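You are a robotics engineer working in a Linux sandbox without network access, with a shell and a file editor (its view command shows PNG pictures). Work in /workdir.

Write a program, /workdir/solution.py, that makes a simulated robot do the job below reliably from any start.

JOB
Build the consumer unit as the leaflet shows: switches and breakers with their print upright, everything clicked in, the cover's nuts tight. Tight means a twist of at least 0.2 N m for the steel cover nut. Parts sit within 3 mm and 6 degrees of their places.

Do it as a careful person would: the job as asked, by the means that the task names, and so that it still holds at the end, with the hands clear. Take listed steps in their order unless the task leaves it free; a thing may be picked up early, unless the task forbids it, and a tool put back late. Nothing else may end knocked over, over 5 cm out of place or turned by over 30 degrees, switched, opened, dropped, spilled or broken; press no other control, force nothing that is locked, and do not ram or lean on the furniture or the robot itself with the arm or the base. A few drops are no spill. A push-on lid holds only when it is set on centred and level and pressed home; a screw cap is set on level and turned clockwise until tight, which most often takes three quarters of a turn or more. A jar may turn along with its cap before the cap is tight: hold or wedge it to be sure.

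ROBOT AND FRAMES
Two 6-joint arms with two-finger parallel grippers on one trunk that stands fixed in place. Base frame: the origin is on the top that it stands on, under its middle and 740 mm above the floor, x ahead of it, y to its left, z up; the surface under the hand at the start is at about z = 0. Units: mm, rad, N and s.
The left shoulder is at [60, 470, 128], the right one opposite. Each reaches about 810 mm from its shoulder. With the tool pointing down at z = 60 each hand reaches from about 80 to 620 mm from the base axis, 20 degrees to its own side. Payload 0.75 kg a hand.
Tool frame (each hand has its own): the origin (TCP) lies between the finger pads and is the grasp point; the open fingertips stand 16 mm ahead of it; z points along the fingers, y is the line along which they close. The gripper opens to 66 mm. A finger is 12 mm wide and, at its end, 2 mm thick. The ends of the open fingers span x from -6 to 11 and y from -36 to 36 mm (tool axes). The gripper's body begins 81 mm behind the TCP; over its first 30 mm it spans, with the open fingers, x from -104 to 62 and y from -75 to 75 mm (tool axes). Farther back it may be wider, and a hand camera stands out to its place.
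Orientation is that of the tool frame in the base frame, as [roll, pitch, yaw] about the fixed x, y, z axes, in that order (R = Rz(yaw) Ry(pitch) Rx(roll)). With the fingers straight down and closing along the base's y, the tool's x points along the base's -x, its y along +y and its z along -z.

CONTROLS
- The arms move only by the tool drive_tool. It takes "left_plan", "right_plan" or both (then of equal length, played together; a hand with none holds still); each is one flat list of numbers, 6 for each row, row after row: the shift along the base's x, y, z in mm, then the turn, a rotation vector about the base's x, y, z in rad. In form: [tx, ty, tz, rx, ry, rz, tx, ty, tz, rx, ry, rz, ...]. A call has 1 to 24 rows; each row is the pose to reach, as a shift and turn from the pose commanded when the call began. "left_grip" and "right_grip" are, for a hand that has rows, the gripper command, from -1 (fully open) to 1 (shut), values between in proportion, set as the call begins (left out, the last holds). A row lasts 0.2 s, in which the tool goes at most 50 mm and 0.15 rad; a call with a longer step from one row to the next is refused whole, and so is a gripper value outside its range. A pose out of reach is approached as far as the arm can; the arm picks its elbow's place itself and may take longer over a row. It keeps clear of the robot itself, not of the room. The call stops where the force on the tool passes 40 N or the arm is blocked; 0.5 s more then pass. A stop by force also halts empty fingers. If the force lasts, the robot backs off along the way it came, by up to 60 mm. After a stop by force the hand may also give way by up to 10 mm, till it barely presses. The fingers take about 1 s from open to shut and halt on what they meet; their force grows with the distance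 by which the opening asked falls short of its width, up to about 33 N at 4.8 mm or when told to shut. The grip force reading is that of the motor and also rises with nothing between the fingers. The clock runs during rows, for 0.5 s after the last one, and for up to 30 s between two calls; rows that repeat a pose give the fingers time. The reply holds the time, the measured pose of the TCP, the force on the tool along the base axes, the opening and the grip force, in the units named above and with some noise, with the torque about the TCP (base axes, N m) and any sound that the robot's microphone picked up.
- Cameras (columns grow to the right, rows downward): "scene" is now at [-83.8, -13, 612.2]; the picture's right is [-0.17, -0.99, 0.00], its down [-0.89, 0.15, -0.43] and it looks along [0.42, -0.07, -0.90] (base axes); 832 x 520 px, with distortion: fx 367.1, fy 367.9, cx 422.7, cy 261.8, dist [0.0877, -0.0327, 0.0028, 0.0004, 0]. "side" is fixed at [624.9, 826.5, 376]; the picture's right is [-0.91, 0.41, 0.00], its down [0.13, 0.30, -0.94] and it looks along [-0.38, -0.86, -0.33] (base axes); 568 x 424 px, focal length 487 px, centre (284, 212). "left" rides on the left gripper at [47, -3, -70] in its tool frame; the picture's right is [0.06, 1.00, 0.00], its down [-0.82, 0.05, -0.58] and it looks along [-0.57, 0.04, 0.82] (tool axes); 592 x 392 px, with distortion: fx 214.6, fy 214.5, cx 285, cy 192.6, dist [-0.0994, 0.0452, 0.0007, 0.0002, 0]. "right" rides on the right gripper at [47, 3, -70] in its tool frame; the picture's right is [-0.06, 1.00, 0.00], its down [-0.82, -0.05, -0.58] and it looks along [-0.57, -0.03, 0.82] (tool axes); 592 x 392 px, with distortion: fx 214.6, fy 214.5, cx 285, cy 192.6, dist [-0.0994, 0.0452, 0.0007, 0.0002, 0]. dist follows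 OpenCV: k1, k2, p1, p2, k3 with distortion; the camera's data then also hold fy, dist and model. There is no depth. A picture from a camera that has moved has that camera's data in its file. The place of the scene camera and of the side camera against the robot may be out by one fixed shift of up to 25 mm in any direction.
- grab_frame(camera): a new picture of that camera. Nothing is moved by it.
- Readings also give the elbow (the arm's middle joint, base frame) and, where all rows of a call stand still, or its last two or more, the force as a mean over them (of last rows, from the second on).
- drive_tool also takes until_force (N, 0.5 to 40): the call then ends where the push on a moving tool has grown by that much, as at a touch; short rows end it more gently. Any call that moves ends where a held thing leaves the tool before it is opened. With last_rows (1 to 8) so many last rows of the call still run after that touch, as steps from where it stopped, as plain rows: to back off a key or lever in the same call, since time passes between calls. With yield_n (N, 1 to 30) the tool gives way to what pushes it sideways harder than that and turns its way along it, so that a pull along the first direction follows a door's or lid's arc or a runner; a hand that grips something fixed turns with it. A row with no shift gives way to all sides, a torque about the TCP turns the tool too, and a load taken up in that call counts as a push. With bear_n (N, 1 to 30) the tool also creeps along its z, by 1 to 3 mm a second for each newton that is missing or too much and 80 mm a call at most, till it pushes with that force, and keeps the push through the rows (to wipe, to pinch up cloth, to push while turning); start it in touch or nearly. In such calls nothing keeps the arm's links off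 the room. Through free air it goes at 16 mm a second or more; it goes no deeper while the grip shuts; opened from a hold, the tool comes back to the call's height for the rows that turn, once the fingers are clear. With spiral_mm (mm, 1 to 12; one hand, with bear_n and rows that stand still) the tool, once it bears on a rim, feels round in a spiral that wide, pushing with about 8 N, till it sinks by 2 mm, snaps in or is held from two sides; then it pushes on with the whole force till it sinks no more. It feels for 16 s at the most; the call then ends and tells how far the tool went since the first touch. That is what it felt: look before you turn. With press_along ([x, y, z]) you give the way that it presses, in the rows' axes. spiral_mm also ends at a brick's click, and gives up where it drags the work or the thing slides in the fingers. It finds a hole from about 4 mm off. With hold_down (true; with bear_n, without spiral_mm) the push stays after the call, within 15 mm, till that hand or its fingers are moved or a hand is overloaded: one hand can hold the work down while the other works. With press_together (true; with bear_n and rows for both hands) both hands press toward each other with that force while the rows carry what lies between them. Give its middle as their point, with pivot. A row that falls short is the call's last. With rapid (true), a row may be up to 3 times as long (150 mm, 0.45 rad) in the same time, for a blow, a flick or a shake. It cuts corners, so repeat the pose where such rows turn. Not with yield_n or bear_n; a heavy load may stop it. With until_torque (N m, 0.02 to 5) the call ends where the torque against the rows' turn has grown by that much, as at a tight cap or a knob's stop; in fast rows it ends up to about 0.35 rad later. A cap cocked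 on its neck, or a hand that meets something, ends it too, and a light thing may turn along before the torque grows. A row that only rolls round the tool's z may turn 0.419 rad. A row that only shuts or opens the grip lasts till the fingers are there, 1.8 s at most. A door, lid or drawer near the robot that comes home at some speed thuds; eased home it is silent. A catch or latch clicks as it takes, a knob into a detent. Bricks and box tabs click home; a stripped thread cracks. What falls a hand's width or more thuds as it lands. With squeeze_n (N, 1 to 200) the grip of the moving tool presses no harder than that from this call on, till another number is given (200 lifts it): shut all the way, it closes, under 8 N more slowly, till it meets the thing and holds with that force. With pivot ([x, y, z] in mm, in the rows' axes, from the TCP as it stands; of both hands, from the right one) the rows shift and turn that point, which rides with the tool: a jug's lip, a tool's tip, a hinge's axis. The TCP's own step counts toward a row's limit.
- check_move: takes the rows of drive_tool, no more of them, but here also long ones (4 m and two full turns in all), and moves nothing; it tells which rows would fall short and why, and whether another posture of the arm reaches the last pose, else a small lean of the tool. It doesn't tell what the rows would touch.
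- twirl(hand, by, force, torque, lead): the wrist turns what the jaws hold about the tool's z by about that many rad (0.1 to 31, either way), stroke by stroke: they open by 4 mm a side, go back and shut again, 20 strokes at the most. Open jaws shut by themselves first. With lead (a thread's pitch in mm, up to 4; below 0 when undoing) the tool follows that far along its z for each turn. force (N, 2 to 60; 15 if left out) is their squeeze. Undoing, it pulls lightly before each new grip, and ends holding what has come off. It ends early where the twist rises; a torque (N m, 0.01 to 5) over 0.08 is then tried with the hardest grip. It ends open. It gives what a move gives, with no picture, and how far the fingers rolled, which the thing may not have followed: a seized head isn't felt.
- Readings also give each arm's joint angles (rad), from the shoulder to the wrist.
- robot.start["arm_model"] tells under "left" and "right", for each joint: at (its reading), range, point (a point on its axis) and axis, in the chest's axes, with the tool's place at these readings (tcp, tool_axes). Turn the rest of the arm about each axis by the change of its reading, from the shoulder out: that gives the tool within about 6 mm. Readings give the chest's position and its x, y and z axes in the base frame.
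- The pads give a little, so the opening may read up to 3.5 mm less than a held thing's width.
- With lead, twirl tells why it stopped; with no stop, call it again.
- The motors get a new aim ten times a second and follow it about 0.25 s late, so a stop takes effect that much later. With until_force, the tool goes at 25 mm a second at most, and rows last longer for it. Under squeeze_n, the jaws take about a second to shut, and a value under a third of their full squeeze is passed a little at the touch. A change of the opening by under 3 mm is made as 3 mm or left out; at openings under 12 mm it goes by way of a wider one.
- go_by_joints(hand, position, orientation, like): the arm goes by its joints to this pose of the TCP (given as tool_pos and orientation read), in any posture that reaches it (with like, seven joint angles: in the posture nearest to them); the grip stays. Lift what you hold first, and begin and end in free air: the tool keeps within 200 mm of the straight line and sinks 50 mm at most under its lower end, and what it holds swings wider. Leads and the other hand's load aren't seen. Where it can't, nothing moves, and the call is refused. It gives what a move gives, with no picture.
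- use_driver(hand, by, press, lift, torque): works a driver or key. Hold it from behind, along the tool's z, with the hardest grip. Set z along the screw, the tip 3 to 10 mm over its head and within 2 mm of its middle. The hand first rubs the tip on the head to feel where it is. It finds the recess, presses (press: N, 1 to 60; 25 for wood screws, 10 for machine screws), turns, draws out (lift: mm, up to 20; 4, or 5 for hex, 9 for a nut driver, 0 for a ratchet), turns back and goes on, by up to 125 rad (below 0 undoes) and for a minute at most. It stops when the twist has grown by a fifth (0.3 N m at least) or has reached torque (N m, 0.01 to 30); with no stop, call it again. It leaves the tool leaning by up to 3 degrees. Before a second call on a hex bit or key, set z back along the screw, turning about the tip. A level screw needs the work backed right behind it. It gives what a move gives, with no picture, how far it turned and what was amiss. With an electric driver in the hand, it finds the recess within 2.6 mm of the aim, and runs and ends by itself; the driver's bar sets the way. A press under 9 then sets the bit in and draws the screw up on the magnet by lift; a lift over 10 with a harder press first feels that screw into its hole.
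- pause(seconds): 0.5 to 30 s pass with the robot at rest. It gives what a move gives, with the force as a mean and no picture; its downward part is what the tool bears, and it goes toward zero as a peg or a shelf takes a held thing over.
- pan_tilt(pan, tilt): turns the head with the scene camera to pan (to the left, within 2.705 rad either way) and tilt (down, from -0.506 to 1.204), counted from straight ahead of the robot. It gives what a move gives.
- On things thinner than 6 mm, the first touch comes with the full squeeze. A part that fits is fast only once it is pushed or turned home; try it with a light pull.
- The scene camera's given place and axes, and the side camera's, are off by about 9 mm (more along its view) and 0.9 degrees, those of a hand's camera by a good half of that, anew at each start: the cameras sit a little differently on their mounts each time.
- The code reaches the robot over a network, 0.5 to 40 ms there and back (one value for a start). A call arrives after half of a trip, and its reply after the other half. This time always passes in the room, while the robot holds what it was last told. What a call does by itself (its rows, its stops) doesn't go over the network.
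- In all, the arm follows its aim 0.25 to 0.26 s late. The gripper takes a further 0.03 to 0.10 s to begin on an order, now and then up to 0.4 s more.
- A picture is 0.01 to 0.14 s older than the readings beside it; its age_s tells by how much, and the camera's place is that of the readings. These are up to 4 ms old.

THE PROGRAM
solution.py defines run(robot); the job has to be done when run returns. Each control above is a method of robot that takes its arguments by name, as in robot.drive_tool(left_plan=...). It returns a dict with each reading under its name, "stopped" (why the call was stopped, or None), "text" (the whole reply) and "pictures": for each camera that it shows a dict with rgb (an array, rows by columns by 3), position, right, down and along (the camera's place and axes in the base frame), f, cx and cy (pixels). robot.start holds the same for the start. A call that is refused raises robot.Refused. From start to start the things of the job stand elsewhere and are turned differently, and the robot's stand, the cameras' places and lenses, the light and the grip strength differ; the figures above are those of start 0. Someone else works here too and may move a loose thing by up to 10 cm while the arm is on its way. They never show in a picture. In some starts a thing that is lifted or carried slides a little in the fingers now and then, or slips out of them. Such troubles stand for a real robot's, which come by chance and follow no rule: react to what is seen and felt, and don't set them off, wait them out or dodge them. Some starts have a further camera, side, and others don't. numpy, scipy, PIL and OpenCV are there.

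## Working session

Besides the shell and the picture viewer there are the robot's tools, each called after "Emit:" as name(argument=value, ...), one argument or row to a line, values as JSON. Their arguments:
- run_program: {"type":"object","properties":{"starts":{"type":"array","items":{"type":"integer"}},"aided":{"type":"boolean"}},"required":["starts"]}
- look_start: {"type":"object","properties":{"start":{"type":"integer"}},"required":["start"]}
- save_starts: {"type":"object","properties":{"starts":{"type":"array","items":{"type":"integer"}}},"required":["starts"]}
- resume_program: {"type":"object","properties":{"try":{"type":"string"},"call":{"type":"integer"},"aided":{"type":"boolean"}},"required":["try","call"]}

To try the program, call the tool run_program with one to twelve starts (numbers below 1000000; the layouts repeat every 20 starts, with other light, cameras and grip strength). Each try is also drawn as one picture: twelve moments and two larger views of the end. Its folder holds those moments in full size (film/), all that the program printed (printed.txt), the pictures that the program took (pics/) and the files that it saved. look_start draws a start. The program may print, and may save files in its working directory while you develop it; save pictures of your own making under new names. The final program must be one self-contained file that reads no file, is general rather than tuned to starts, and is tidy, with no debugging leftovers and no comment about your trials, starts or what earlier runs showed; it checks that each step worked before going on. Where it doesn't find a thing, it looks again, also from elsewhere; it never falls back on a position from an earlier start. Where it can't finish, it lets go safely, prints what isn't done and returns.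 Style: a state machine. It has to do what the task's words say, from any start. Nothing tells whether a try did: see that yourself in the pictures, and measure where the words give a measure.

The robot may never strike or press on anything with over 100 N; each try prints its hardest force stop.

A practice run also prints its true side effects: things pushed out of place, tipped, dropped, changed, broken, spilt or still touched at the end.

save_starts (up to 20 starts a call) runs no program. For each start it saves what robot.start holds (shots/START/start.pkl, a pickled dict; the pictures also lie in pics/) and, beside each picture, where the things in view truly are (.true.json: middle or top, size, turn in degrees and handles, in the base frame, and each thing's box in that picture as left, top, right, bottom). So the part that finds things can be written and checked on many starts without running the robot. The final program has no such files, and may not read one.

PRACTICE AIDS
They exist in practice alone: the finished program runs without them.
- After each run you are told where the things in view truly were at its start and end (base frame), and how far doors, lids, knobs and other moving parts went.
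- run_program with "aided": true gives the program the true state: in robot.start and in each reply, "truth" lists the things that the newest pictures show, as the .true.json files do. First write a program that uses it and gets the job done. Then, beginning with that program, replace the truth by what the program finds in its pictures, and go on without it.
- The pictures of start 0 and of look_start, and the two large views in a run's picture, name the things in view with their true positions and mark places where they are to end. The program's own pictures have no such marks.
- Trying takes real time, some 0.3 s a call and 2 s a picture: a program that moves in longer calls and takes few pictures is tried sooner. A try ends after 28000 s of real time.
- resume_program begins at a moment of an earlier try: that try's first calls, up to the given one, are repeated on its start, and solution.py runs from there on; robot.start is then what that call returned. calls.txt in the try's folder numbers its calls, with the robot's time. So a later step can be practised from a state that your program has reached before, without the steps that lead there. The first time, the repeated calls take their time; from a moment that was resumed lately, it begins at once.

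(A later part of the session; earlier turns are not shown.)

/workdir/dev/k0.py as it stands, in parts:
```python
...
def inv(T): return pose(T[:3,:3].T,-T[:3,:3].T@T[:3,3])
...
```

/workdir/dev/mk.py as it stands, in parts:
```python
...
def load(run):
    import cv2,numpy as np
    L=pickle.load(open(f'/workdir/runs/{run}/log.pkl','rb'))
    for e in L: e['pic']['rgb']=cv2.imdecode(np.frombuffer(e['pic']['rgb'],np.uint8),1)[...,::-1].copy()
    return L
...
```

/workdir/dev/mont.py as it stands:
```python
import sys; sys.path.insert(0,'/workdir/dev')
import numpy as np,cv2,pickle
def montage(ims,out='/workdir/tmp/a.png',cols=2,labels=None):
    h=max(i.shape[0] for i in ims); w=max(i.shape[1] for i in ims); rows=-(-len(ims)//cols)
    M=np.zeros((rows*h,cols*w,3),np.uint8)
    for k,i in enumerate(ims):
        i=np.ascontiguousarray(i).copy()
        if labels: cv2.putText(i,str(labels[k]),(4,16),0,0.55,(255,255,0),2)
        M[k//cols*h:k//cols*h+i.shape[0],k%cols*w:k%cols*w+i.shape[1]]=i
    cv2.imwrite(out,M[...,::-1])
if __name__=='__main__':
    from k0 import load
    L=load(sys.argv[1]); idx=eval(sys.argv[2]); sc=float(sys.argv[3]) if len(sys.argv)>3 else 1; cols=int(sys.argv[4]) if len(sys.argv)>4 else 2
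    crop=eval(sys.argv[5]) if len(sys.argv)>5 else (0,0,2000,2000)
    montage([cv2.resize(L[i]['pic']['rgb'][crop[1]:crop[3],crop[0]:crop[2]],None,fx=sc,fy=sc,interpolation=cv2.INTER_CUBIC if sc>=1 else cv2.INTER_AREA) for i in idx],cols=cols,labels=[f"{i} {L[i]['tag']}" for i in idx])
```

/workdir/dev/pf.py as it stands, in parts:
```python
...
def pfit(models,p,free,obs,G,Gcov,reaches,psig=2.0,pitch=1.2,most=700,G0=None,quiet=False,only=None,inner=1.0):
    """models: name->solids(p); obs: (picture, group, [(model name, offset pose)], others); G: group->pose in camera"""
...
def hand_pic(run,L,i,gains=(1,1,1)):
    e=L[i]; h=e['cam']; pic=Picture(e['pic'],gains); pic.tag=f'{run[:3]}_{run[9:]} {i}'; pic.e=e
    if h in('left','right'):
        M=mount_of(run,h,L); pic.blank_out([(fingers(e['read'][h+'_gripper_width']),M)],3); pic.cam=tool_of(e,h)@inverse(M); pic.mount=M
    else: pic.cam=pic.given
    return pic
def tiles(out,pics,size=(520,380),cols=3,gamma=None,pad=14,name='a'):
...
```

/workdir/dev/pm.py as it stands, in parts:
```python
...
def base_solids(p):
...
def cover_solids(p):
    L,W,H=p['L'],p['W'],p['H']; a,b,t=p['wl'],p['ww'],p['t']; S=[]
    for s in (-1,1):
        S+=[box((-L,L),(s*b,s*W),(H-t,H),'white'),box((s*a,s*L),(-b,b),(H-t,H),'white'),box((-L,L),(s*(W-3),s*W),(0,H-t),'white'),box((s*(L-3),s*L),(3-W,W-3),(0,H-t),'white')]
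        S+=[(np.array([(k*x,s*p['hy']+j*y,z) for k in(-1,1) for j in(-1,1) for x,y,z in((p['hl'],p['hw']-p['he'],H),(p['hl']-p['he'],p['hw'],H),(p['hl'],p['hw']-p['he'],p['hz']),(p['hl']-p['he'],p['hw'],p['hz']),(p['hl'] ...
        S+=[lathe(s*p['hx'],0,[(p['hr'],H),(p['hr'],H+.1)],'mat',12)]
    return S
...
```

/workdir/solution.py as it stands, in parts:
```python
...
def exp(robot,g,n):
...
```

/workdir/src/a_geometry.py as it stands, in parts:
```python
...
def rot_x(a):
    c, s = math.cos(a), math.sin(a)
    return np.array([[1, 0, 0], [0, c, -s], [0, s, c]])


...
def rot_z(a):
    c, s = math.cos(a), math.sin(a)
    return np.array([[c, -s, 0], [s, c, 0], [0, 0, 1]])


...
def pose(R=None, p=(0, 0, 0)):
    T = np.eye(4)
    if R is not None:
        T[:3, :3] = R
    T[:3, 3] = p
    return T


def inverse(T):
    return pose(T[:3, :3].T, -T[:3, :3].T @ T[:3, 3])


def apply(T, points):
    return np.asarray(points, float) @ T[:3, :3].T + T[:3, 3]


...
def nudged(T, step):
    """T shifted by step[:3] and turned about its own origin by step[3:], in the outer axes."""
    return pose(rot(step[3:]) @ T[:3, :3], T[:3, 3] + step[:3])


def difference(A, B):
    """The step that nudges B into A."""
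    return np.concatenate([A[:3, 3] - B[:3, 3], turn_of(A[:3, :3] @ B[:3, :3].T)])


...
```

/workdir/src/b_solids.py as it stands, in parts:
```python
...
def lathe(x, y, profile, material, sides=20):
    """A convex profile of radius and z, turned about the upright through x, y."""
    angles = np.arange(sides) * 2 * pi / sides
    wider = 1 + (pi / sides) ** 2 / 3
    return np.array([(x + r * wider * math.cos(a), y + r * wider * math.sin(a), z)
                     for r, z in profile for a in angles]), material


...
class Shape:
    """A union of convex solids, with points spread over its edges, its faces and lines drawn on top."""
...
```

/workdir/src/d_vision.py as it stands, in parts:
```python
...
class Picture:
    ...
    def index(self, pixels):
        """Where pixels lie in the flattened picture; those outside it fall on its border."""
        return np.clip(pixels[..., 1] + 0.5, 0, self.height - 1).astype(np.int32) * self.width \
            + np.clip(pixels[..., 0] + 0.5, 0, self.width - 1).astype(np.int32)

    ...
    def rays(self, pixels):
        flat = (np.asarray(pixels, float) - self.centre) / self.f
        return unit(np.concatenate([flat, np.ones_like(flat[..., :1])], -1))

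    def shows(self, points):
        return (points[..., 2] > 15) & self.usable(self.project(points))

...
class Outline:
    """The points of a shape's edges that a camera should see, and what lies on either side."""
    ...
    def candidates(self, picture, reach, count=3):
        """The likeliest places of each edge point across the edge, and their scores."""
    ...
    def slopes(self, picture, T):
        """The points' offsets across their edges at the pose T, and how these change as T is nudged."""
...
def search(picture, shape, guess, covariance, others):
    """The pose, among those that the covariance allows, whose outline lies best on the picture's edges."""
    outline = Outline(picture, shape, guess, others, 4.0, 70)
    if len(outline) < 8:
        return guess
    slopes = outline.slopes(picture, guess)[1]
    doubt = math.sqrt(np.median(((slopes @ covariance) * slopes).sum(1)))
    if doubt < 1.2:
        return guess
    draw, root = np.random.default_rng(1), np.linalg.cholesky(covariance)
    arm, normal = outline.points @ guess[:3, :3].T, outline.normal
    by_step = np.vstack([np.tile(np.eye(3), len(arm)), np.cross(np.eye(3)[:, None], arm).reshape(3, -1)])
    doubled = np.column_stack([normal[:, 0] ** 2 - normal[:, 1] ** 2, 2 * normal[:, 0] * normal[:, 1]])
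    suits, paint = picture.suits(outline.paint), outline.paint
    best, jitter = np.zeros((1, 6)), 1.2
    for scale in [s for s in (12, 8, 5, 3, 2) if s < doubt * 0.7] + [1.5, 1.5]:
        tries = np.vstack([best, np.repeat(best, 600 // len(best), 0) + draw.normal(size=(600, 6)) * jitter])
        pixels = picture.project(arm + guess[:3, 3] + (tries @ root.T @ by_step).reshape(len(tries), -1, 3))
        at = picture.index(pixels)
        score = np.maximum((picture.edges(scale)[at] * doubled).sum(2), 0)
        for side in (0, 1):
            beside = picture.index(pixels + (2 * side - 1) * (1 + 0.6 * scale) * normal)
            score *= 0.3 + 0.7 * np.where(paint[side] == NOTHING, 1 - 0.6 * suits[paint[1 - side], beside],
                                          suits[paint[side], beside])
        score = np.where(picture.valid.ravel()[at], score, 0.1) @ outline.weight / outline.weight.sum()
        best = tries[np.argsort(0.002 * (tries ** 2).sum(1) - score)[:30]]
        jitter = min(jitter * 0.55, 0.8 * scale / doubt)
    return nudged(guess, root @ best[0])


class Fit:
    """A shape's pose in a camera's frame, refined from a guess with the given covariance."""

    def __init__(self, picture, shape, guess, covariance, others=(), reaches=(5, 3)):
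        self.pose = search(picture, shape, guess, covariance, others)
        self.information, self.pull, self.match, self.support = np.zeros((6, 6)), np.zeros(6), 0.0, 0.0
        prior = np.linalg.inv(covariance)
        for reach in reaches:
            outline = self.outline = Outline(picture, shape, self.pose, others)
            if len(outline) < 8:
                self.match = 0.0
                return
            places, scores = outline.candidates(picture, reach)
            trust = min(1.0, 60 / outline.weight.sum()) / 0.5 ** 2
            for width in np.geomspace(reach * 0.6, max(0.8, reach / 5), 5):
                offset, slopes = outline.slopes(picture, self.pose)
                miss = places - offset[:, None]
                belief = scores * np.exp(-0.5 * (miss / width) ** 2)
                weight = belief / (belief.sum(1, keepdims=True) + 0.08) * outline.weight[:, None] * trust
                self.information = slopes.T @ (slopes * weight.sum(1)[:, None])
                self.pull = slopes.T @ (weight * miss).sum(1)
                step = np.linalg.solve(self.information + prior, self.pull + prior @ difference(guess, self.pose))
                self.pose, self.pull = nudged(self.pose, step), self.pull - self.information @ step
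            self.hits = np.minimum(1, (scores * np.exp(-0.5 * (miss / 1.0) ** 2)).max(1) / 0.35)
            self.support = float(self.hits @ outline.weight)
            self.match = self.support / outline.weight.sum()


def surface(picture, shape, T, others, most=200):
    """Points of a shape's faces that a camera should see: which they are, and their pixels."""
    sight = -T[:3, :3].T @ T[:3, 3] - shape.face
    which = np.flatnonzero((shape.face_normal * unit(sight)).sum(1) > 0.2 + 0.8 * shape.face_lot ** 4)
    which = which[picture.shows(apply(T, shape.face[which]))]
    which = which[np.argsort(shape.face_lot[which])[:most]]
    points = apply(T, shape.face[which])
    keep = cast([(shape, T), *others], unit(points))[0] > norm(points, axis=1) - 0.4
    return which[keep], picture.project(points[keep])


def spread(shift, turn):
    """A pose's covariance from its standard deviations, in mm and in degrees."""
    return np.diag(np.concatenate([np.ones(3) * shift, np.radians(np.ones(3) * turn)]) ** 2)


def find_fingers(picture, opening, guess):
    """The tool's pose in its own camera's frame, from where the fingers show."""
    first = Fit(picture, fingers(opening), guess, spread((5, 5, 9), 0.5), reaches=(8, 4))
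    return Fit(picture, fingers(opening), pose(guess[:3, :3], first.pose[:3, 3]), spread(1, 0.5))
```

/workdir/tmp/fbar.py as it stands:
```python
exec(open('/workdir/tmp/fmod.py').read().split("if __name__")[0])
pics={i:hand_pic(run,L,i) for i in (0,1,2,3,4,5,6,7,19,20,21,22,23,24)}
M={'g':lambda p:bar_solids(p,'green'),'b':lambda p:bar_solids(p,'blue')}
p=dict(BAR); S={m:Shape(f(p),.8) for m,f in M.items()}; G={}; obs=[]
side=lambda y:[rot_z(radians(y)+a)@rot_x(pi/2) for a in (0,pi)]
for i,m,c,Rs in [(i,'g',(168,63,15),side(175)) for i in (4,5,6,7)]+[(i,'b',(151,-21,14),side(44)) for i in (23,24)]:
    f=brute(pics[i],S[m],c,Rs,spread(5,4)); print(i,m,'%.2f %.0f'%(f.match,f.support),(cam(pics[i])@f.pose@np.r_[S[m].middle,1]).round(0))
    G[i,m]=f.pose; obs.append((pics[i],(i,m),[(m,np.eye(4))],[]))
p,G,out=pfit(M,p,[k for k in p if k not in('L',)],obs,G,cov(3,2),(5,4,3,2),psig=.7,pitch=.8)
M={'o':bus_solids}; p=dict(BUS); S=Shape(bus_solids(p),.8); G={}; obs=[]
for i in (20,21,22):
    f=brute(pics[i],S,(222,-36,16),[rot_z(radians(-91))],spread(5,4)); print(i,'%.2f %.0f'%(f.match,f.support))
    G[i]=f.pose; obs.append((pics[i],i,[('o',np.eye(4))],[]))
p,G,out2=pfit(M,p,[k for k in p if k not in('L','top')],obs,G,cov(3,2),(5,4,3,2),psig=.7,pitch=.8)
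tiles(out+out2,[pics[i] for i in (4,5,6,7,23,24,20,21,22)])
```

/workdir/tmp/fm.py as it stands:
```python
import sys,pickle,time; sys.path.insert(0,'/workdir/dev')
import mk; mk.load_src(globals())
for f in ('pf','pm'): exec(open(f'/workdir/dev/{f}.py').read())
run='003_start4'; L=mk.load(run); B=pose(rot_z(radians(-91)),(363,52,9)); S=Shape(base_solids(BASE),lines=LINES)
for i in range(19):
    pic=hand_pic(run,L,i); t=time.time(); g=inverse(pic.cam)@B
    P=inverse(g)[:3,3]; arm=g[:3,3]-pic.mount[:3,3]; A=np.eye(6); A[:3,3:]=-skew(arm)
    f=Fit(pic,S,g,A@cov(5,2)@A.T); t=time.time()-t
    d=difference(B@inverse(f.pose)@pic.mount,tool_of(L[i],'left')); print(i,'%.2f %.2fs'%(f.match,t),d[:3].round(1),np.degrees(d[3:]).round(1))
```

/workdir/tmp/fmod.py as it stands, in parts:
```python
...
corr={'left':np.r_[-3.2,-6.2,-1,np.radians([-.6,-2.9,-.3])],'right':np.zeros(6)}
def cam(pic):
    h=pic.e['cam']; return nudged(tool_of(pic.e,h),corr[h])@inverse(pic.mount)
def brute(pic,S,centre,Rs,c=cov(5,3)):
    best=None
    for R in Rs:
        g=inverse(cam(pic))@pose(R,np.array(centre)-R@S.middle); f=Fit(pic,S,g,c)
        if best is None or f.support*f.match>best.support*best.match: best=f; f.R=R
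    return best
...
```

View /workdir/tmp/a.png

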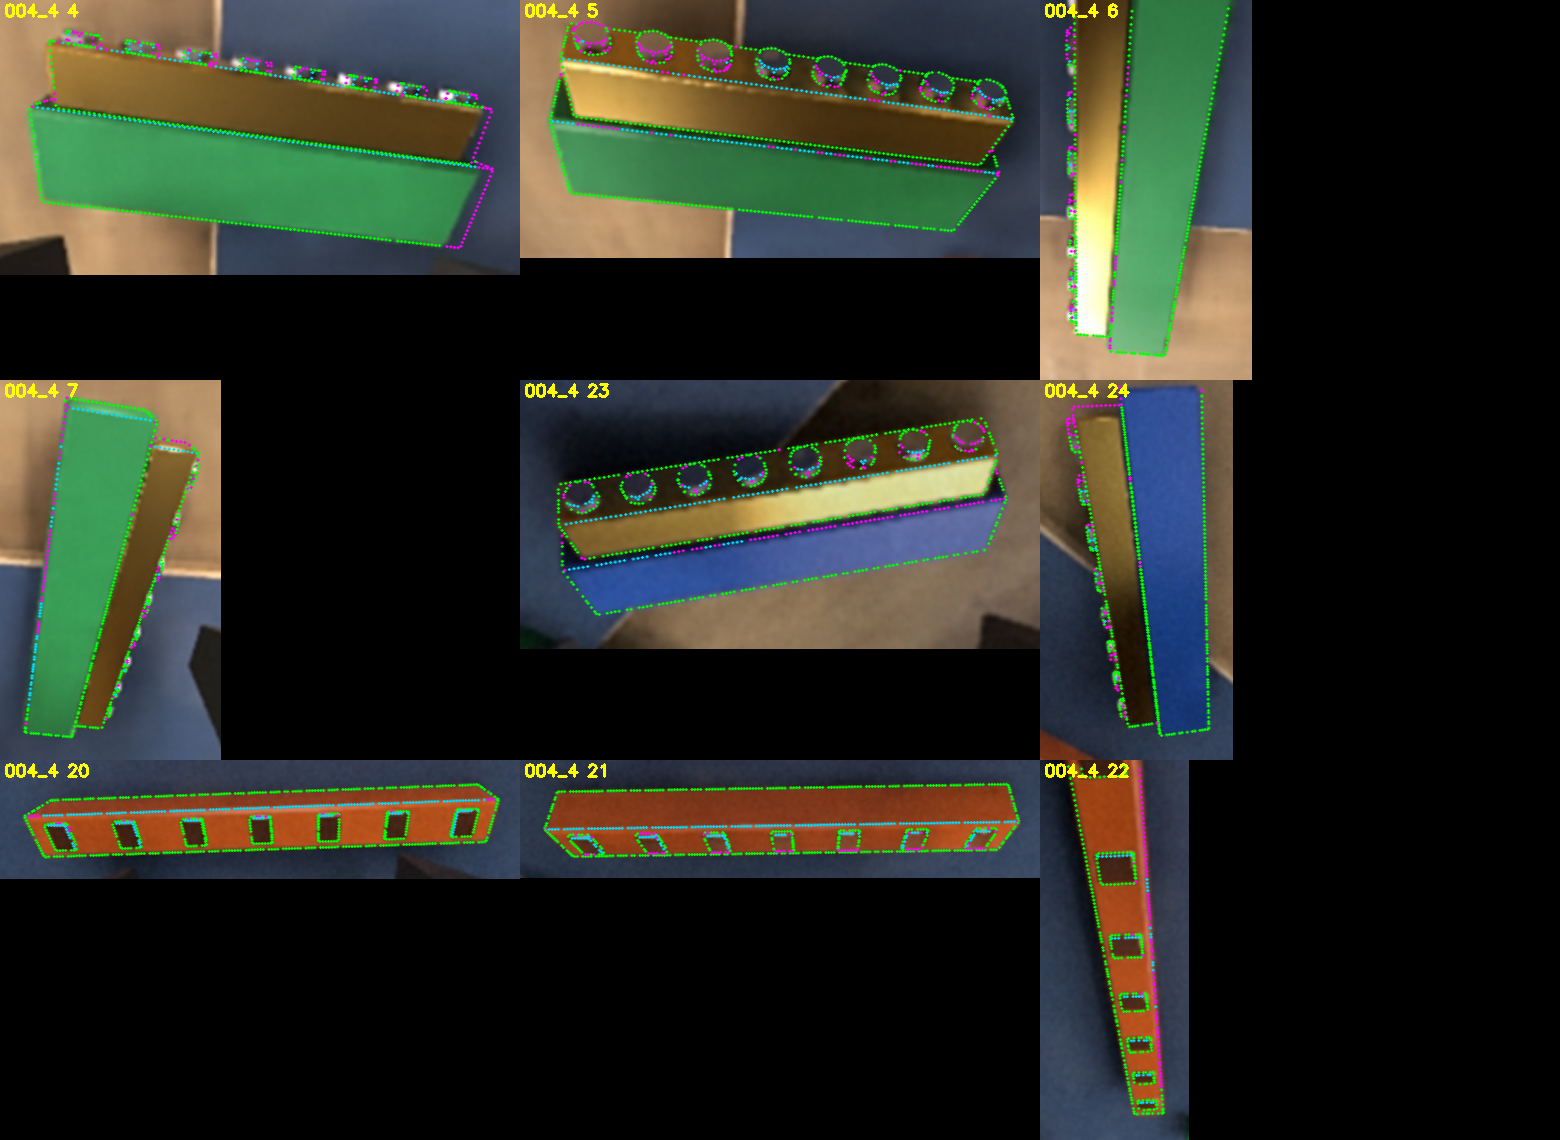

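```bash
cd /workdir; export OMP_NUM_THREADS=1 OPENBLAS_NUM_THREADS=1; python3 - <<'EOF'
s=open('src/d_vision.py').read()
a=s.index('class Fit:'); b=s.index('def surface(')
new='''class Fit:
    """A shape's pose in a camera's frame, refined from a guess with the given covariance."""

    def __init__(self, picture, shape, guess, covariance, others=(), reaches=(9, 3)):
        self.pose = search(picture, shape, guess, covariance, others)
        self.prior = np.linalg.inv(covariance)
        for reach in reaches:
            outline = self.outline = Outline(picture, shape, self.pose, others, most=450 if reach < 5 else 250)
            if len(outline) < 8:
                self.information, self.pull, self.match, self.support = np.zeros((6, 6)), np.zeros(6), 0.0, 0.0
                return
            self.places, self.scores = outline.candidates(picture, reach)
            self.slopes, self.back = outline.slopes(picture, self.pose)[1], difference(guess, self.pose)
            self.trust = outline.weight * min(1.0, 60 / outline.weight.sum()) / 0.5 ** 2
            self.worth = outline.weight * rarity(self.slopes, self.trust, self.prior)
            step = self.settle(np.zeros(6), (3, 2, 1.4, 1) if reach > 4 else (1.6, 1.2, 0.9, 0.8))
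            while reach > 4:
                best = max([step] + [self.settle(leap, (1.4, 1)) for leap in self.leaps(step)], key=self.merit)
                if self.merit(best) < self.merit(step) + 0.004:
                    break
                step = best
            self.information, pull = self.equations(step, 0.8)
            self.pose, self.pull = nudged(self.pose, step), pull - self.information @ step
            self.hits = self.hitting(step)
            self.support, self.match = float(self.hits @ outline.weight), self.hits @ self.worth / self.worth.sum()

    def hitting(self, steps):
        miss = self.places - (steps @ self.slopes.T)[..., None]
        return np.minimum(1, (self.scores / (1 + miss ** 2 / 4) ** 2).max(-1) / 0.35)

    def merit(self, steps):
        off = steps - self.back
        return self.hitting(steps) @ self.worth / self.worth.sum() - 0.002 * ((off @ self.prior) * off).sum(-1)

    def equations(self, step, width):
        belief = self.scores * np.exp(-0.5 * ((self.places - (self.slopes @ step)[:, None]) / width) ** 2)
        weight = belief / (belief.sum(1, keepdims=True) + 0.08) * self.trust[:, None]
        return self.slopes.T @ (self.slopes * weight.sum(1)[:, None]), self.slopes.T @ (weight * self.places).sum(1)

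    def settle(self, step, widths):
        for width in widths:
            information, pull = self.equations(step, width)
            step = np.linalg.solve(information + self.prior, pull + self.prior @ self.back)
        return step

    def leaps(self, step):
        """The best few steps that put a stray point on an edge and disturb the others least."""
        miss = self.places - (self.slopes @ step)[:, None]
        point, place = np.nonzero((self.scores > 0.15) & (self.hitting(step) < 0.5)[:, None])
        ways = self.slopes[point] @ np.linalg.inv(self.equations(step, 1)[0] + self.prior)
        give = (ways * self.slopes[point]).sum(1)
        leaps = (step + ways * (miss[point, place] / give)[:, None])[np.argsort(miss[point, place] ** 2 / give)[:80]]
        return leaps[np.argsort(-self.merit(leaps))[:3]]


def rarity(slopes, weight, prior):
    """How much each edge point tells that the others don't, about 1 on average."""
    leverage = ((slopes @ np.linalg.inv(slopes.T @ (slopes * weight[:, None]) + prior)) * slopes).sum(1)
    return np.clip((leverage / leverage.mean()) ** 0.7, 0.4, 3)


'''
s=s[:a]+new+s[b:]
s=s.replace('''    best, jitter = np.zeros((1, 6)), 1.2
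''','''    worth = outline.weight * rarity(slopes, outline.weight, np.linalg.inv(covariance))
    best, jitter = np.zeros((1, 6)), 1.2
''').replace("@ outline.weight / outline.weight.sum()\n        best","@ worth / worth.sum()\n        best")
s=s.replace("spread((5, 5, 9), 0.5), reaches=(8, 4))","spread((5, 5, 9), 0.5))")
open('src/d_vision.py','w').write(s)
EOF
time python3 tmp/fbar.py; python3 tmp/fm.py | tail -19 | cut -c1-70
```

```text
004_start4 left [(np.float64(0.99), [35.7, -3.4, -60.0]), (np.float64(0.95), [35.7, -3.4, -60.0]), (np.float64(0.94), [35.7, -3.5, -59.9])]
004_start4 right [(np.float64(0.94), [48.1, 10.1, -65.2]), (np.float64(0.94), [48.1, 10.0, -65.2]), (np.float64(0.91), [48.1, 10.1, -65.1])]
4 g 0.75 352 [172.  66.  15.   1.]
5 g 0.79 368 [171.  63.  12.   1.]
6 g 0.83 222 [169.  67.  17.   1.]
7 g 0.82 233 [172.  68.  15.   1.]
23 b 0.82 302 [150. -23.  12.   1.]
24 b 0.77 227 [153. -23.  18.   1.]
reach 5 match 0.85 rms 0.81
reach 4 match 0.87 rms 0.69
reach 3 match 0.88 rms 0.63
reach 2 match 0.87 rms 0.61
w=5.62(0.08), h=15.40(0.04), bl=36.28(0.05), bw=4.13(0.04), bh=24.54(0.05), sp=9.20(0.02), sr=2.50(0.02), top=26.07(0.05)
20 0.99 397
21 0.94 348
22 0.95 233
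reach 5 match 0.96 rms 0.60
reach 4 match 0.94 rms 0.56
reach 3 match 0.95 rms 0.49
reach 2 match 0.95 rms 0.50
w=5.93(0.03), h=12.87(0.06), sp=18.12(0.03), tl=2.76(0.03), tw=3.63(0.04)
0 0.85 0.19s [ 0.2 -3.1 -1.9] [-0.3 -2.7  0.1]
1 0.91 0.22s [-3.1 -5.9 -0.7] [-0.8 -2.6  0.1]
2 0.95 0.21s [-3.  -6.2 -0.4] [-0.5 -2.9 -0.4]
3 0.94 0.24s [-4.8 -7.3  0.3] [-1.1 -2.7 -0.4]
4 0.96 0.24s [-3.1 -6.7 -0.9] [-0.5 -2.7 -0.3]
5 0.93 0.26s [-3.2 -6.6 -1. ] [-0.7 -2.8 -0.6]
6 0.92 0.20s [-3.1 -6.3 -1.1] [-0.9 -2.4 -0.7]
7 0.93 0.26s [-6.5 -9.9  1.7] [-1.9 -1.7 -1.6]
8 0.91 0.18s [-6.2 -9.2  1.6] [-1.6 -2.2 -1.4]
9 0.95 0.21s [-3.6 -5.1 -0.7] [-0.5 -2.8  0.3]
10 0.92 0.26s [-3.  -5.1 -0.3] [-0.5 -2.3 -0.1]
11 0.92 0.25s [-4.3 -3.8 -1. ] [-0.1 -2.   0.3]
12 0.94 0.21s [-3.6 -4.9 -0.8] [-0.5 -2.8  0.2]
13 0.96 0.19s [-1.4 -5.6 -0.9] [-0.7 -2.5 -0.2]
14 0.94 0.20s [-3.2 -5.5 -0.6] [-0.8 -3.  -0.2]
15 0.94 0.20s [-3.5 -6.4 -0.9] [-0.7 -3.  -0.4]
16 0.96 0.21s [-2.9 -6.8 -1.2] [-0.5 -3.  -0.5]
17 0.94 0.26s [-2.5 -7.3 -1. ] [-0.7 -2.6 -0.7]
18 0.94 0.21s [-2.6 -6.9 -1.2] [-0.4 -2.9 -0.6]
real	0m9.283s
user	0m8.760s
sys	0m0.468s
```

```bash
cd /workdir; export OMP_NUM_THREADS=1 OPENBLAS_NUM_THREADS=1; cat > tmp/fgr.py <<'EOF'
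exec(open('/workdir/tmp/fmod.py').read().split("if __name__")[0])
pics={i:hand_pic(run,L,i) for i in (0,1,2,3,4,5,19,16,17,18,20,21,22)}
def grommet_solids(p):
    return [lathe(0,0,[(p['r0'],0),(p['r1'],p['c']),(p['r1'],p['b0'])],'black'),lathe(0,0,[(p['R'],p['b0']),(p['R'],p['b1'])],'black',24),lathe(0,0,[(p['r2'],p['b1']),(p['r3'],p['top'])],'black')]
p=dict(GROMMET,b0=6,b1=17.5,r2=10,r3=7,top=21,r0=8.5,r1=10,c=2); M={'g':grommet_solids}; S=Shape(grommet_solids(p),.6); G={}; obs=[]
side=[rot_z(a)@rot_x(pi/2) for a in np.arange(12)*pi/6]
for i,c,Rs in ((0,(190,225,20),[np.eye(3)]),(1,(190,225,20),[np.eye(3)]),(2,(137,165,14),side),(3,(137,165,14),side)):
    f=brute(pics[i],S,c,Rs,spread(5,4 if len(Rs)<2 else 8)); print(i,'%.2f %.0f'%(f.match,f.support),(cam(pics[i])@f.pose@np.r_[S.middle,1]).round(0),(cam(pics[i])@f.pose)[:3,2].round(2))
    G[i]=f.pose; obs.append((pics[i],i,[('g',np.eye(4))],[]))
p,G,out=pfit(M,p,[k for k in p if k not in('R',)],obs,G,cov(3,2),(5,4,3,2),psig=.7,pitch=.6)
M={'c':cover_solids}; p=dict(COVER); S=Shape(cover_solids(p)); G={}; obs=[]
for i in (16,17,18):
    f=brute(pics[i],S,(360,-348,43),[rot_z(radians(-104))],spread(5,3)); print(i,'%.2f %.0f'%(f.match,f.support))
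    G[i]=f.pose; obs.append((pics[i],i,[('c',np.eye(4))],[]))
p,G,out2=pfit(M,p,[k for k in p if k not in('L','W','top')],obs,G,cov(3,2),(6,4,3,2),psig=.7)
tiles(out,[pics[i] for i in (0,1,2,3)],(380,380),4,gamma=.5,name='b')
tiles(out2,[pics[i] for i in (16,17,18)],(800,520),2)
EOF
time python3 tmp/fgr.py
```

```text
004_start4 left [(np.float64(0.99), [35.7, -3.4, -60.0]), (np.float64(0.95), [35.7, -3.4, -60.0]), (np.float64(0.94), [35.7, -3.5, -59.9])]
004_start4 right [(np.float64(0.94), [48.1, 10.1, -65.2]), (np.float64(0.94), [48.1, 10.0, -65.2]), (np.float64(0.91), [48.1, 10.1, -65.1])]
0 0.90 113 [189. 224.  18.   1.] [-0.01 -0.01  1.  ]
1 0.89 114 [190. 216.  22.   1.] [-0.02 -0.01  1.  ]
2 0.91 91 [140. 167.  13.   1.] [-0.99 -0.13 -0.01]
3 0.80 93 [137. 167.  12.   1.] [-0.99 -0.13 -0.03]
reach 5 match 0.87 rms 0.49
reach 4 match 0.88 rms 0.39
reach 3 match 0.88 rms 0.36
reach 2 match 0.88 rms 0.36
r0=8.44(0.20), r1=10.00(0.09), c=1.52(0.12), b0=6.04(0.10), b1=17.14(0.11), r2=10.32(0.07), r3=7.12(0.07), top=21.13(0.12)
16 0.89 377
17 0.89 474
18 0.75 347
reach 6 match 0.89 rms 0.74
reach 4 match 0.93 rms 0.51
reach 3 match 0.93 rms 0.46
reach 2 match 0.92 rms 0.44
H=50.82(0.11), wl=100.40(0.11), ww=23.89(0.04), t=1.24(0.12), hy=51.88(0.05), hl=29.86(0.10), hw=4.26(0.06), he=1.05(0.18), hz=63.87(0.39), hc=1.24(0.07), hx=121.82(0.16), hr=3.78(0.11)
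real	0m11.514s
user	0m11.107s
sys	0m0.389s
```

View /workdir/tmp/b.png

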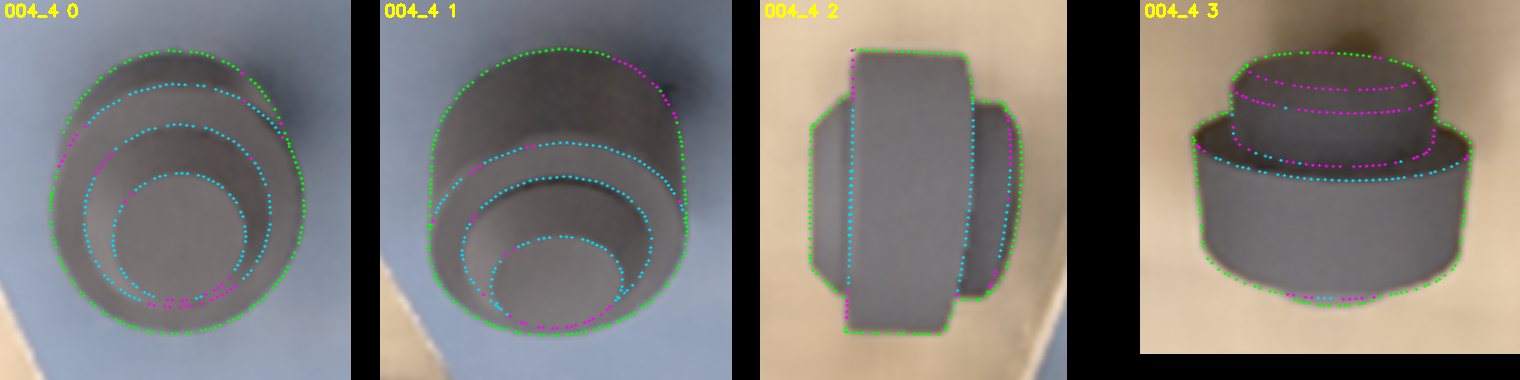

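View /workdir/tmp/a.png

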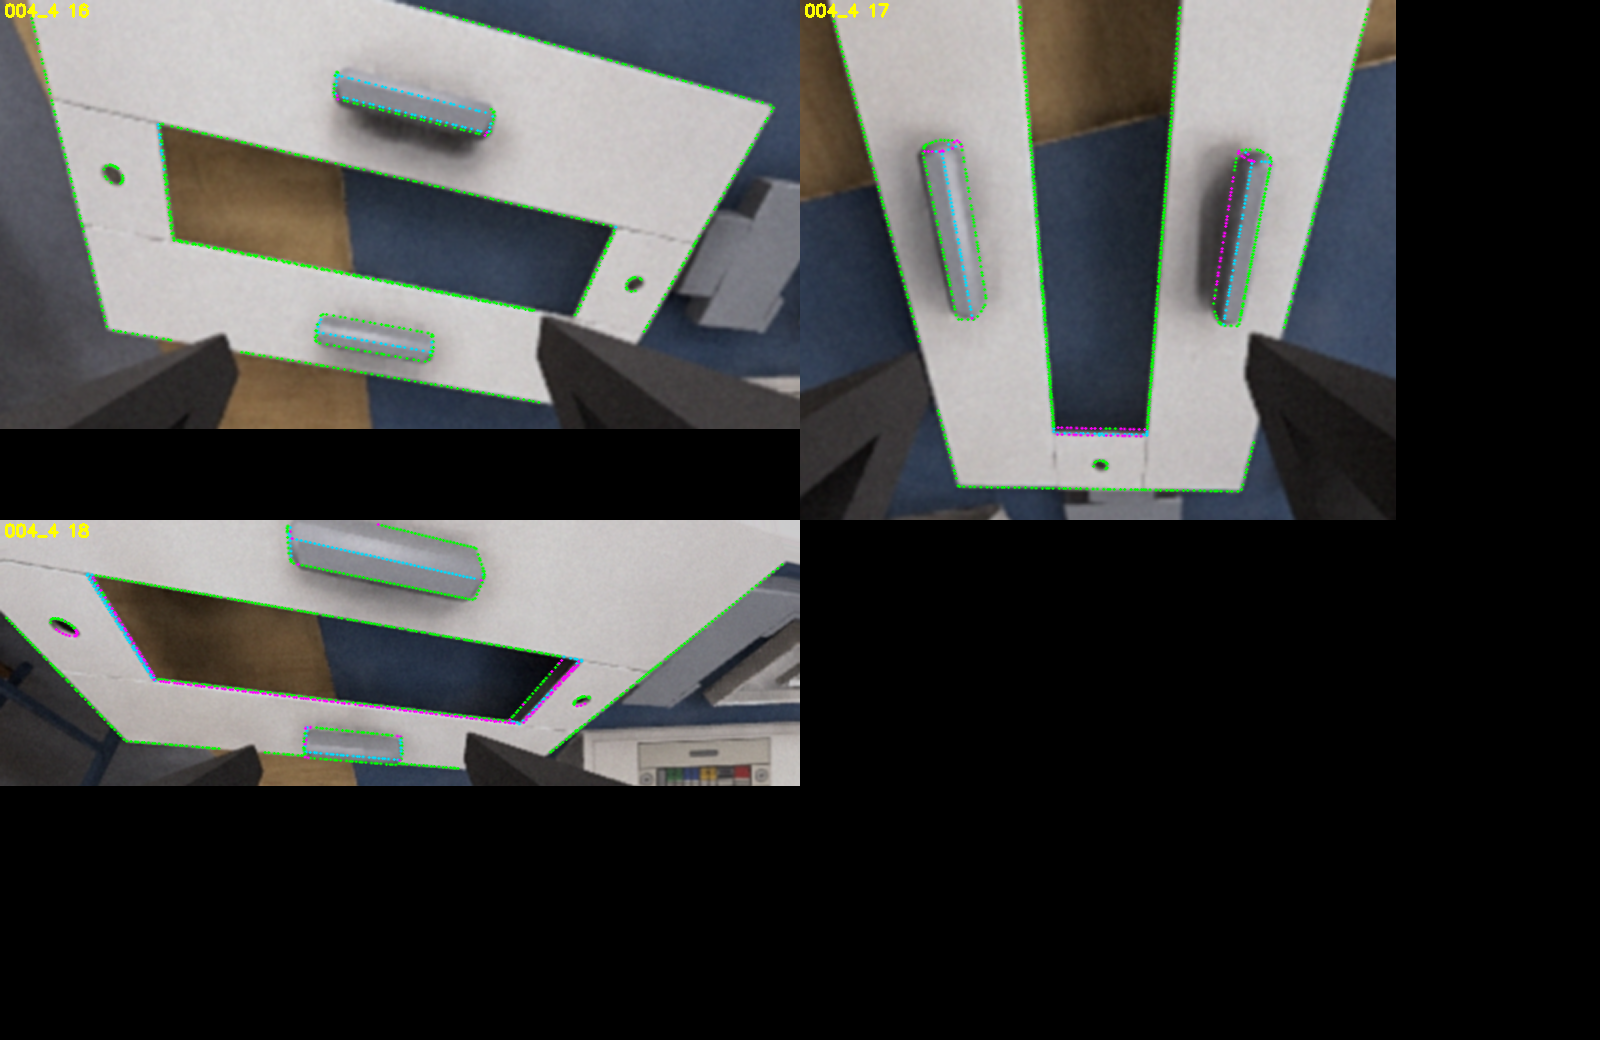

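```bash
cd /workdir; export OMP_NUM_THREADS=1 OPENBLAS_NUM_THREADS=1; python3 - <<'EOF'
import sys; sys.path.insert(0,'dev'); import mk,cv2
from mont import montage
L=mk.load('007_start8'); print([(i,e['cam'],e['tag']) for i,e in enumerate(L)])
K=mk.load('004_start4')
z=lambda im,c,s: cv2.resize(im[c[1]:c[3],c[0]:c[2]],None,fx=s,fy=s,interpolation=cv2.INTER_CUBIC)
ims=[z(e['pic']['rgb'],(100,20,480,300),1.3) for e in L if e['cam']=='right'][:4]
ims+=[z(K[19]['pic']['rgb'],(195,60,285,140),4.5),z(K[4]['pic']['rgb'],(250,235,400,290),3.3)]
montage(ims,cols=3)
EOF
```

```text
[(0, 'scene', ''), (1, 'right', 'above'), (2, 'right', 'above'), (3, 'right', 'around'), (4, 'right', 'shut'), (5, 'right', 'lift'), (6, 'scene', ''), (7, 'side', ''), (8, 'right', 'over'), (9, 'scene', ''), (10, 'side', ''), (11, 'right', 'low'), (12, 'right', 'down'), (13, 'scene', ''), (14, 'side', ''), (15, 'right', 'up'), (16, 'scene', ''), (17, 'side', '')]
```

View /workdir/tmp/a.png

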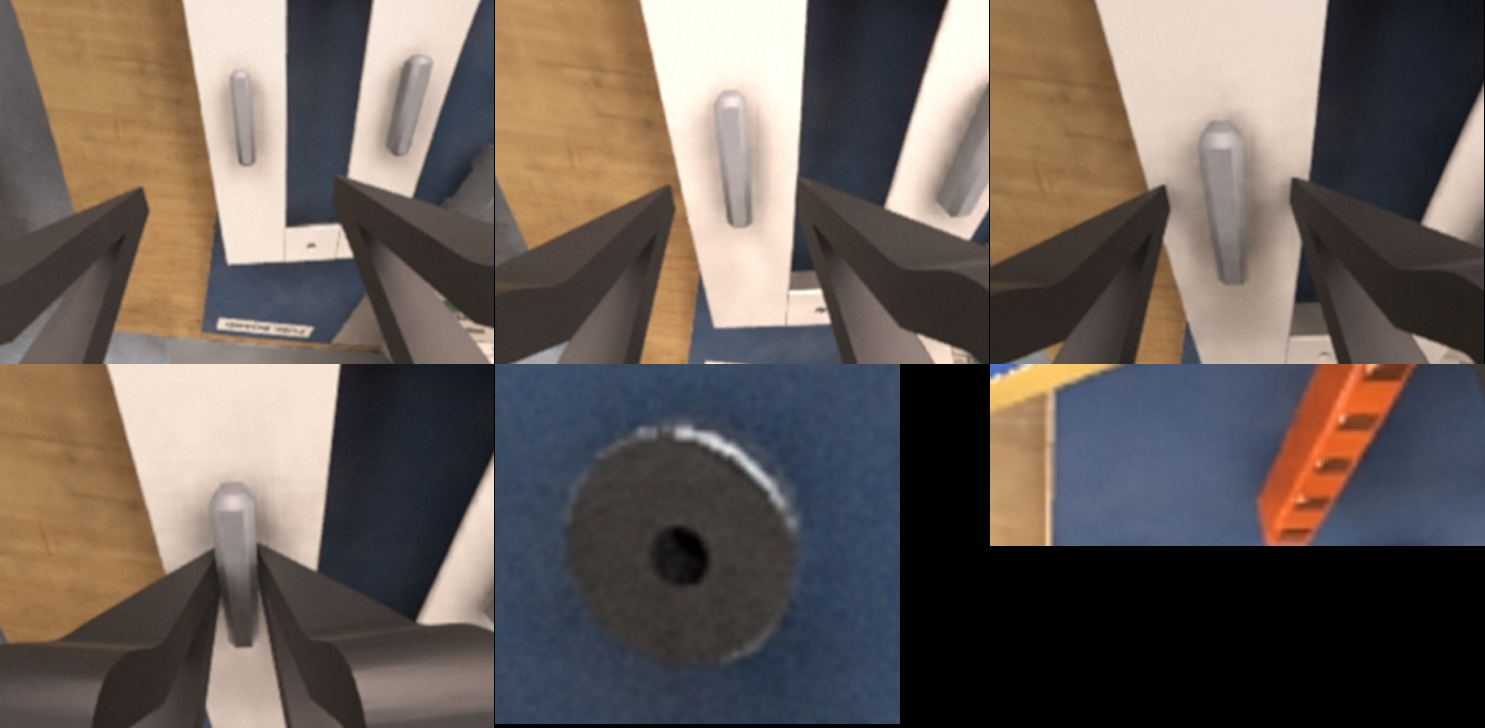

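```bash
cd /workdir; export OMP_NUM_THREADS=1 OPENBLAS_NUM_THREADS=1; cat > tmp/fnut.py <<'EOF'
exec(open('/workdir/tmp/fmod.py').read().split("if __name__")[0])
B=pose(rot_z(radians(-91)),(363,52,9)); SB=Shape(base_solids(BASE),lines=LINES)
K=mk.load('003_start4')
pics=[hand_pic(run,L,i) for i in (19,20,21,22,15,4,7)]+[hand_pic('003_start4',K,i) for i in range(19)]
cams=[]
for pic in pics:
    f=Fit(pic,SB,inverse(cam(pic))@B,cov(7,3)); pic.T=f.pose; pic.m=f.match
pic=pics[0]; C=B@inverse(pic.T); ray=C[:3,:3]@pic.rays([[236,102]])[0]; P=C[:3,3]+ray*(21-C[2,3])/ray[2]; print(P,[round(p.m,2) for p in pics])
n=apply(inverse(B),P)
def nut(p): return [lathe(p['x'],p['y'],[(p['R']-p['c'],0),(p['R'],p['c']),(p['R'],p['h']-p['c']),(p['R']-p['c'],p['h'])],'steel',24),lathe(p['x'],p['y'],[(p['r'],p['h']),(p['r'],p['h']+.1)],'black',10)]
use=[p for p in pics if p.m>.8 and p.shows(apply(p.T,n)[None])[0]]; print([p.tag for p in use])
p=dict(x=n[0],y=n[1],R=13,h=12,r=3.3,c=.3)
G={i:q.T for i,q in enumerate(use)}; obs=[(q,i,[('n',np.eye(4))],[(SB,q.T)]) for i,q in enumerate(use)]
p,G,out=pfit({'n':nut},p,['x','y','R','h','r'],obs,G,cov(.4,.05),(5,4,3,2),psig=1.5,pitch=.6)
L8=mk.load('007_start8'); cp=[hand_pic('007_start8',L8,i) for i in (1,2,3)]; t=[t for t in L8[1]['truth'] if 'cover' in t['name']][0]
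corr['right']=np.zeros(6)
pc=dict(COVER,H=50.8,wl=100.4,ww=23.9,t=2.5,hy=52,hl=30,hw=6,he=2.5,hz=65,hc=3,hx=122,hr=3.8); S=Shape(cover_solids(pc)); G={}; obs=[]
for i,q in enumerate(cp):
    f=brute(q,S,t['centre'],[rot_z(radians(t['yaw']))],spread(6,3)); G[i]=f.pose; obs.append((q,i,[('c',np.eye(4))],[]))
for i in (16,17,18):
    q=hand_pic(run,L,i); f=brute(q,S,(360,-348,43),[rot_z(radians(-104))],spread(5,3)); G[i]=f.pose; obs.append((q,i,[('c',np.eye(4))],[])); cp.append(q)
pc,G,out2=pfit({'c':cover_solids},pc,[k for k in pc if k not in('L','W','top')],obs,G,cov(3,2),(4,3,2),psig=.5)
tiles(out,use[:8],(250,250),8,name='b',pad=8)
for f in out2: k=(f.outline.points[:,2]>50)&(np.abs(f.outline.points[:,0])<35)&(np.abs(np.abs(f.outline.points[:,1])-52)<9); f.hits=f.hits[k]; f.outline=type('O',(),dict(points=f.outline.points[k],weight=f.outline.weight[k],__len__=lambda s:len(s.points)))()
tiles(out2,cp[:3],(520,400),3)
a=cv2.imread('tmp/a.png'); b=cv2.imread('tmp/b.png'); w=max(a.shape[1],b.shape[1]); cv2.imwrite('tmp/a.png',np.vstack([np.pad(x,((0,0),(0,w-x.shape[1]),(0,0))) for x in (a,b)]))
EOF
time python3 tmp/fnut.py
```

```text
004_start4 right [(np.float64(0.94), [48.1, 10.1, -65.2]), (np.float64(0.94), [48.1, 10.0, -65.2]), (np.float64(0.91), [48.1, 10.1, -65.1])]
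004_start4 left [(np.float64(0.99), [35.7, -3.4, -60.0]), (np.float64(0.95), [35.7, -3.4, -60.0]), (np.float64(0.94), [35.7, -3.5, -59.9])]
003_start4 left [(np.float64(0.97), [35.6, -3.4, -59.9]), (np.float64(0.96), [35.6, -3.4, -59.9]), (np.float64(0.96), [35.6, -3.5, -60.0])]
[ 265.22390821 -147.37384773   21.        ] [np.float64(0.91), np.float64(0.87), np.float64(0.92), np.float64(0.87), np.float64(0.92), np.float64(0.81), np.float64(0.84), np.float64(0.84), np.float64(0.91), np.float64(0.94), np.float64(0.94), np.float64(0.96), np.float64(0.93), np.float64(0.91), np.float64(0.93), np.float64(0.91), np.float64(0.94), np.float64(0.92), np.float64(0.92), np.float64(0.94), np.float64(0.96), np.float64(0.93), np.float64(0.94), np.float64(0.96), np.float64(0.94), np.float64(0.94)]
['004_4 19', '004_4 21', '004_4 4', '003_4 9', '003_4 10', '003_4 11', '003_4 12', '003_4 13']
reach 5 match 0.80 rms 0.86
reach 4 match 0.82 rms 0.75
reach 3 match 0.83 rms 0.67
reach 2 match 0.83 rms 0.67
x=202.60(0.25), y=-95.29(0.20), R=13.21(0.06), h=10.85(0.12), r=3.39(0.08)
007_start8 right [(np.float64(0.94), [49.9, 3.1, -69.5]), (np.float64(0.93), [49.7, 2.9, -69.2]), (np.float64(0.91), [49.9, 3.2, -69.7])]
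reach 4 match 0.84 rms 0.54
reach 3 match 0.85 rms 0.47
reach 2 match 0.84 rms 0.44
H=50.91(0.07), wl=100.30(0.10), ww=23.75(0.03), t=0.94(0.09), hy=51.94(0.03), hl=29.76(0.06), hw=5.95(0.03), he=2.85(0.08), hz=65.07(0.08), hc=2.89(0.04), hx=121.84(0.17), hr=3.71(0.12)
real	0m20.572s
user	0m18.815s
sys	0m1.657s
```

View /workdir/tmp/a.png

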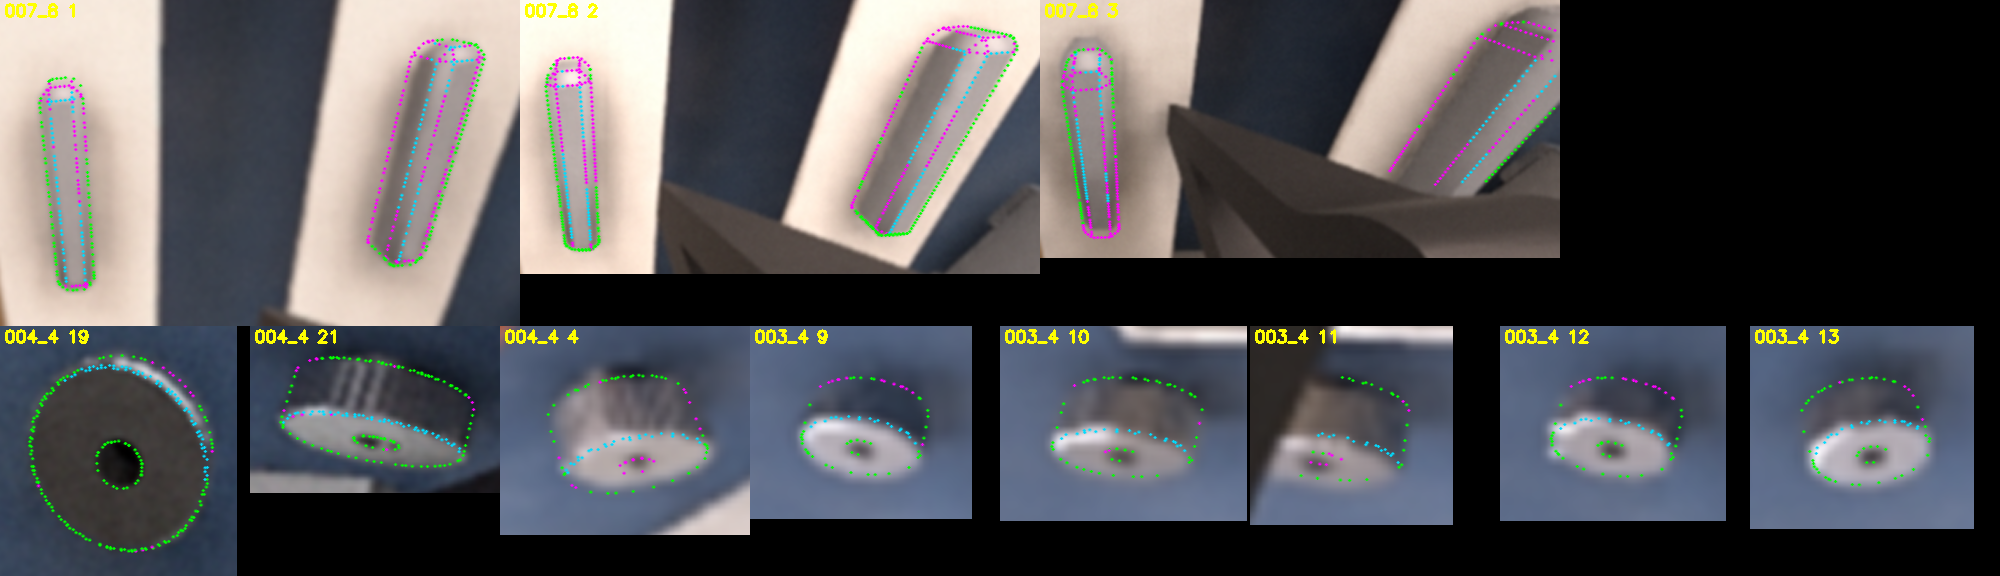

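```bash
cd /workdir; export OMP_NUM_THREADS=1 OPENBLAS_NUM_THREADS=1; python3 - <<'EOF'
import sys; sys.path.insert(0,'dev'); import mk,cv2,pickle
from mont import montage
ims=[mk.load(r)[0]['pic']['rgb'] for r in ('005_start0','005_start2','005_start11','005_start13')]
for n in (0,11):
    s=pickle.load(open(f'shots/{n}/start.pkl','rb'))
    if 'side' in s['pictures']: ims.append(cv2.resize(s['pictures']['side']['rgb'],None,fx=1.22,fy=1.22))
montage(ims,cols=2)
EOF
```

```text
(no output)
```

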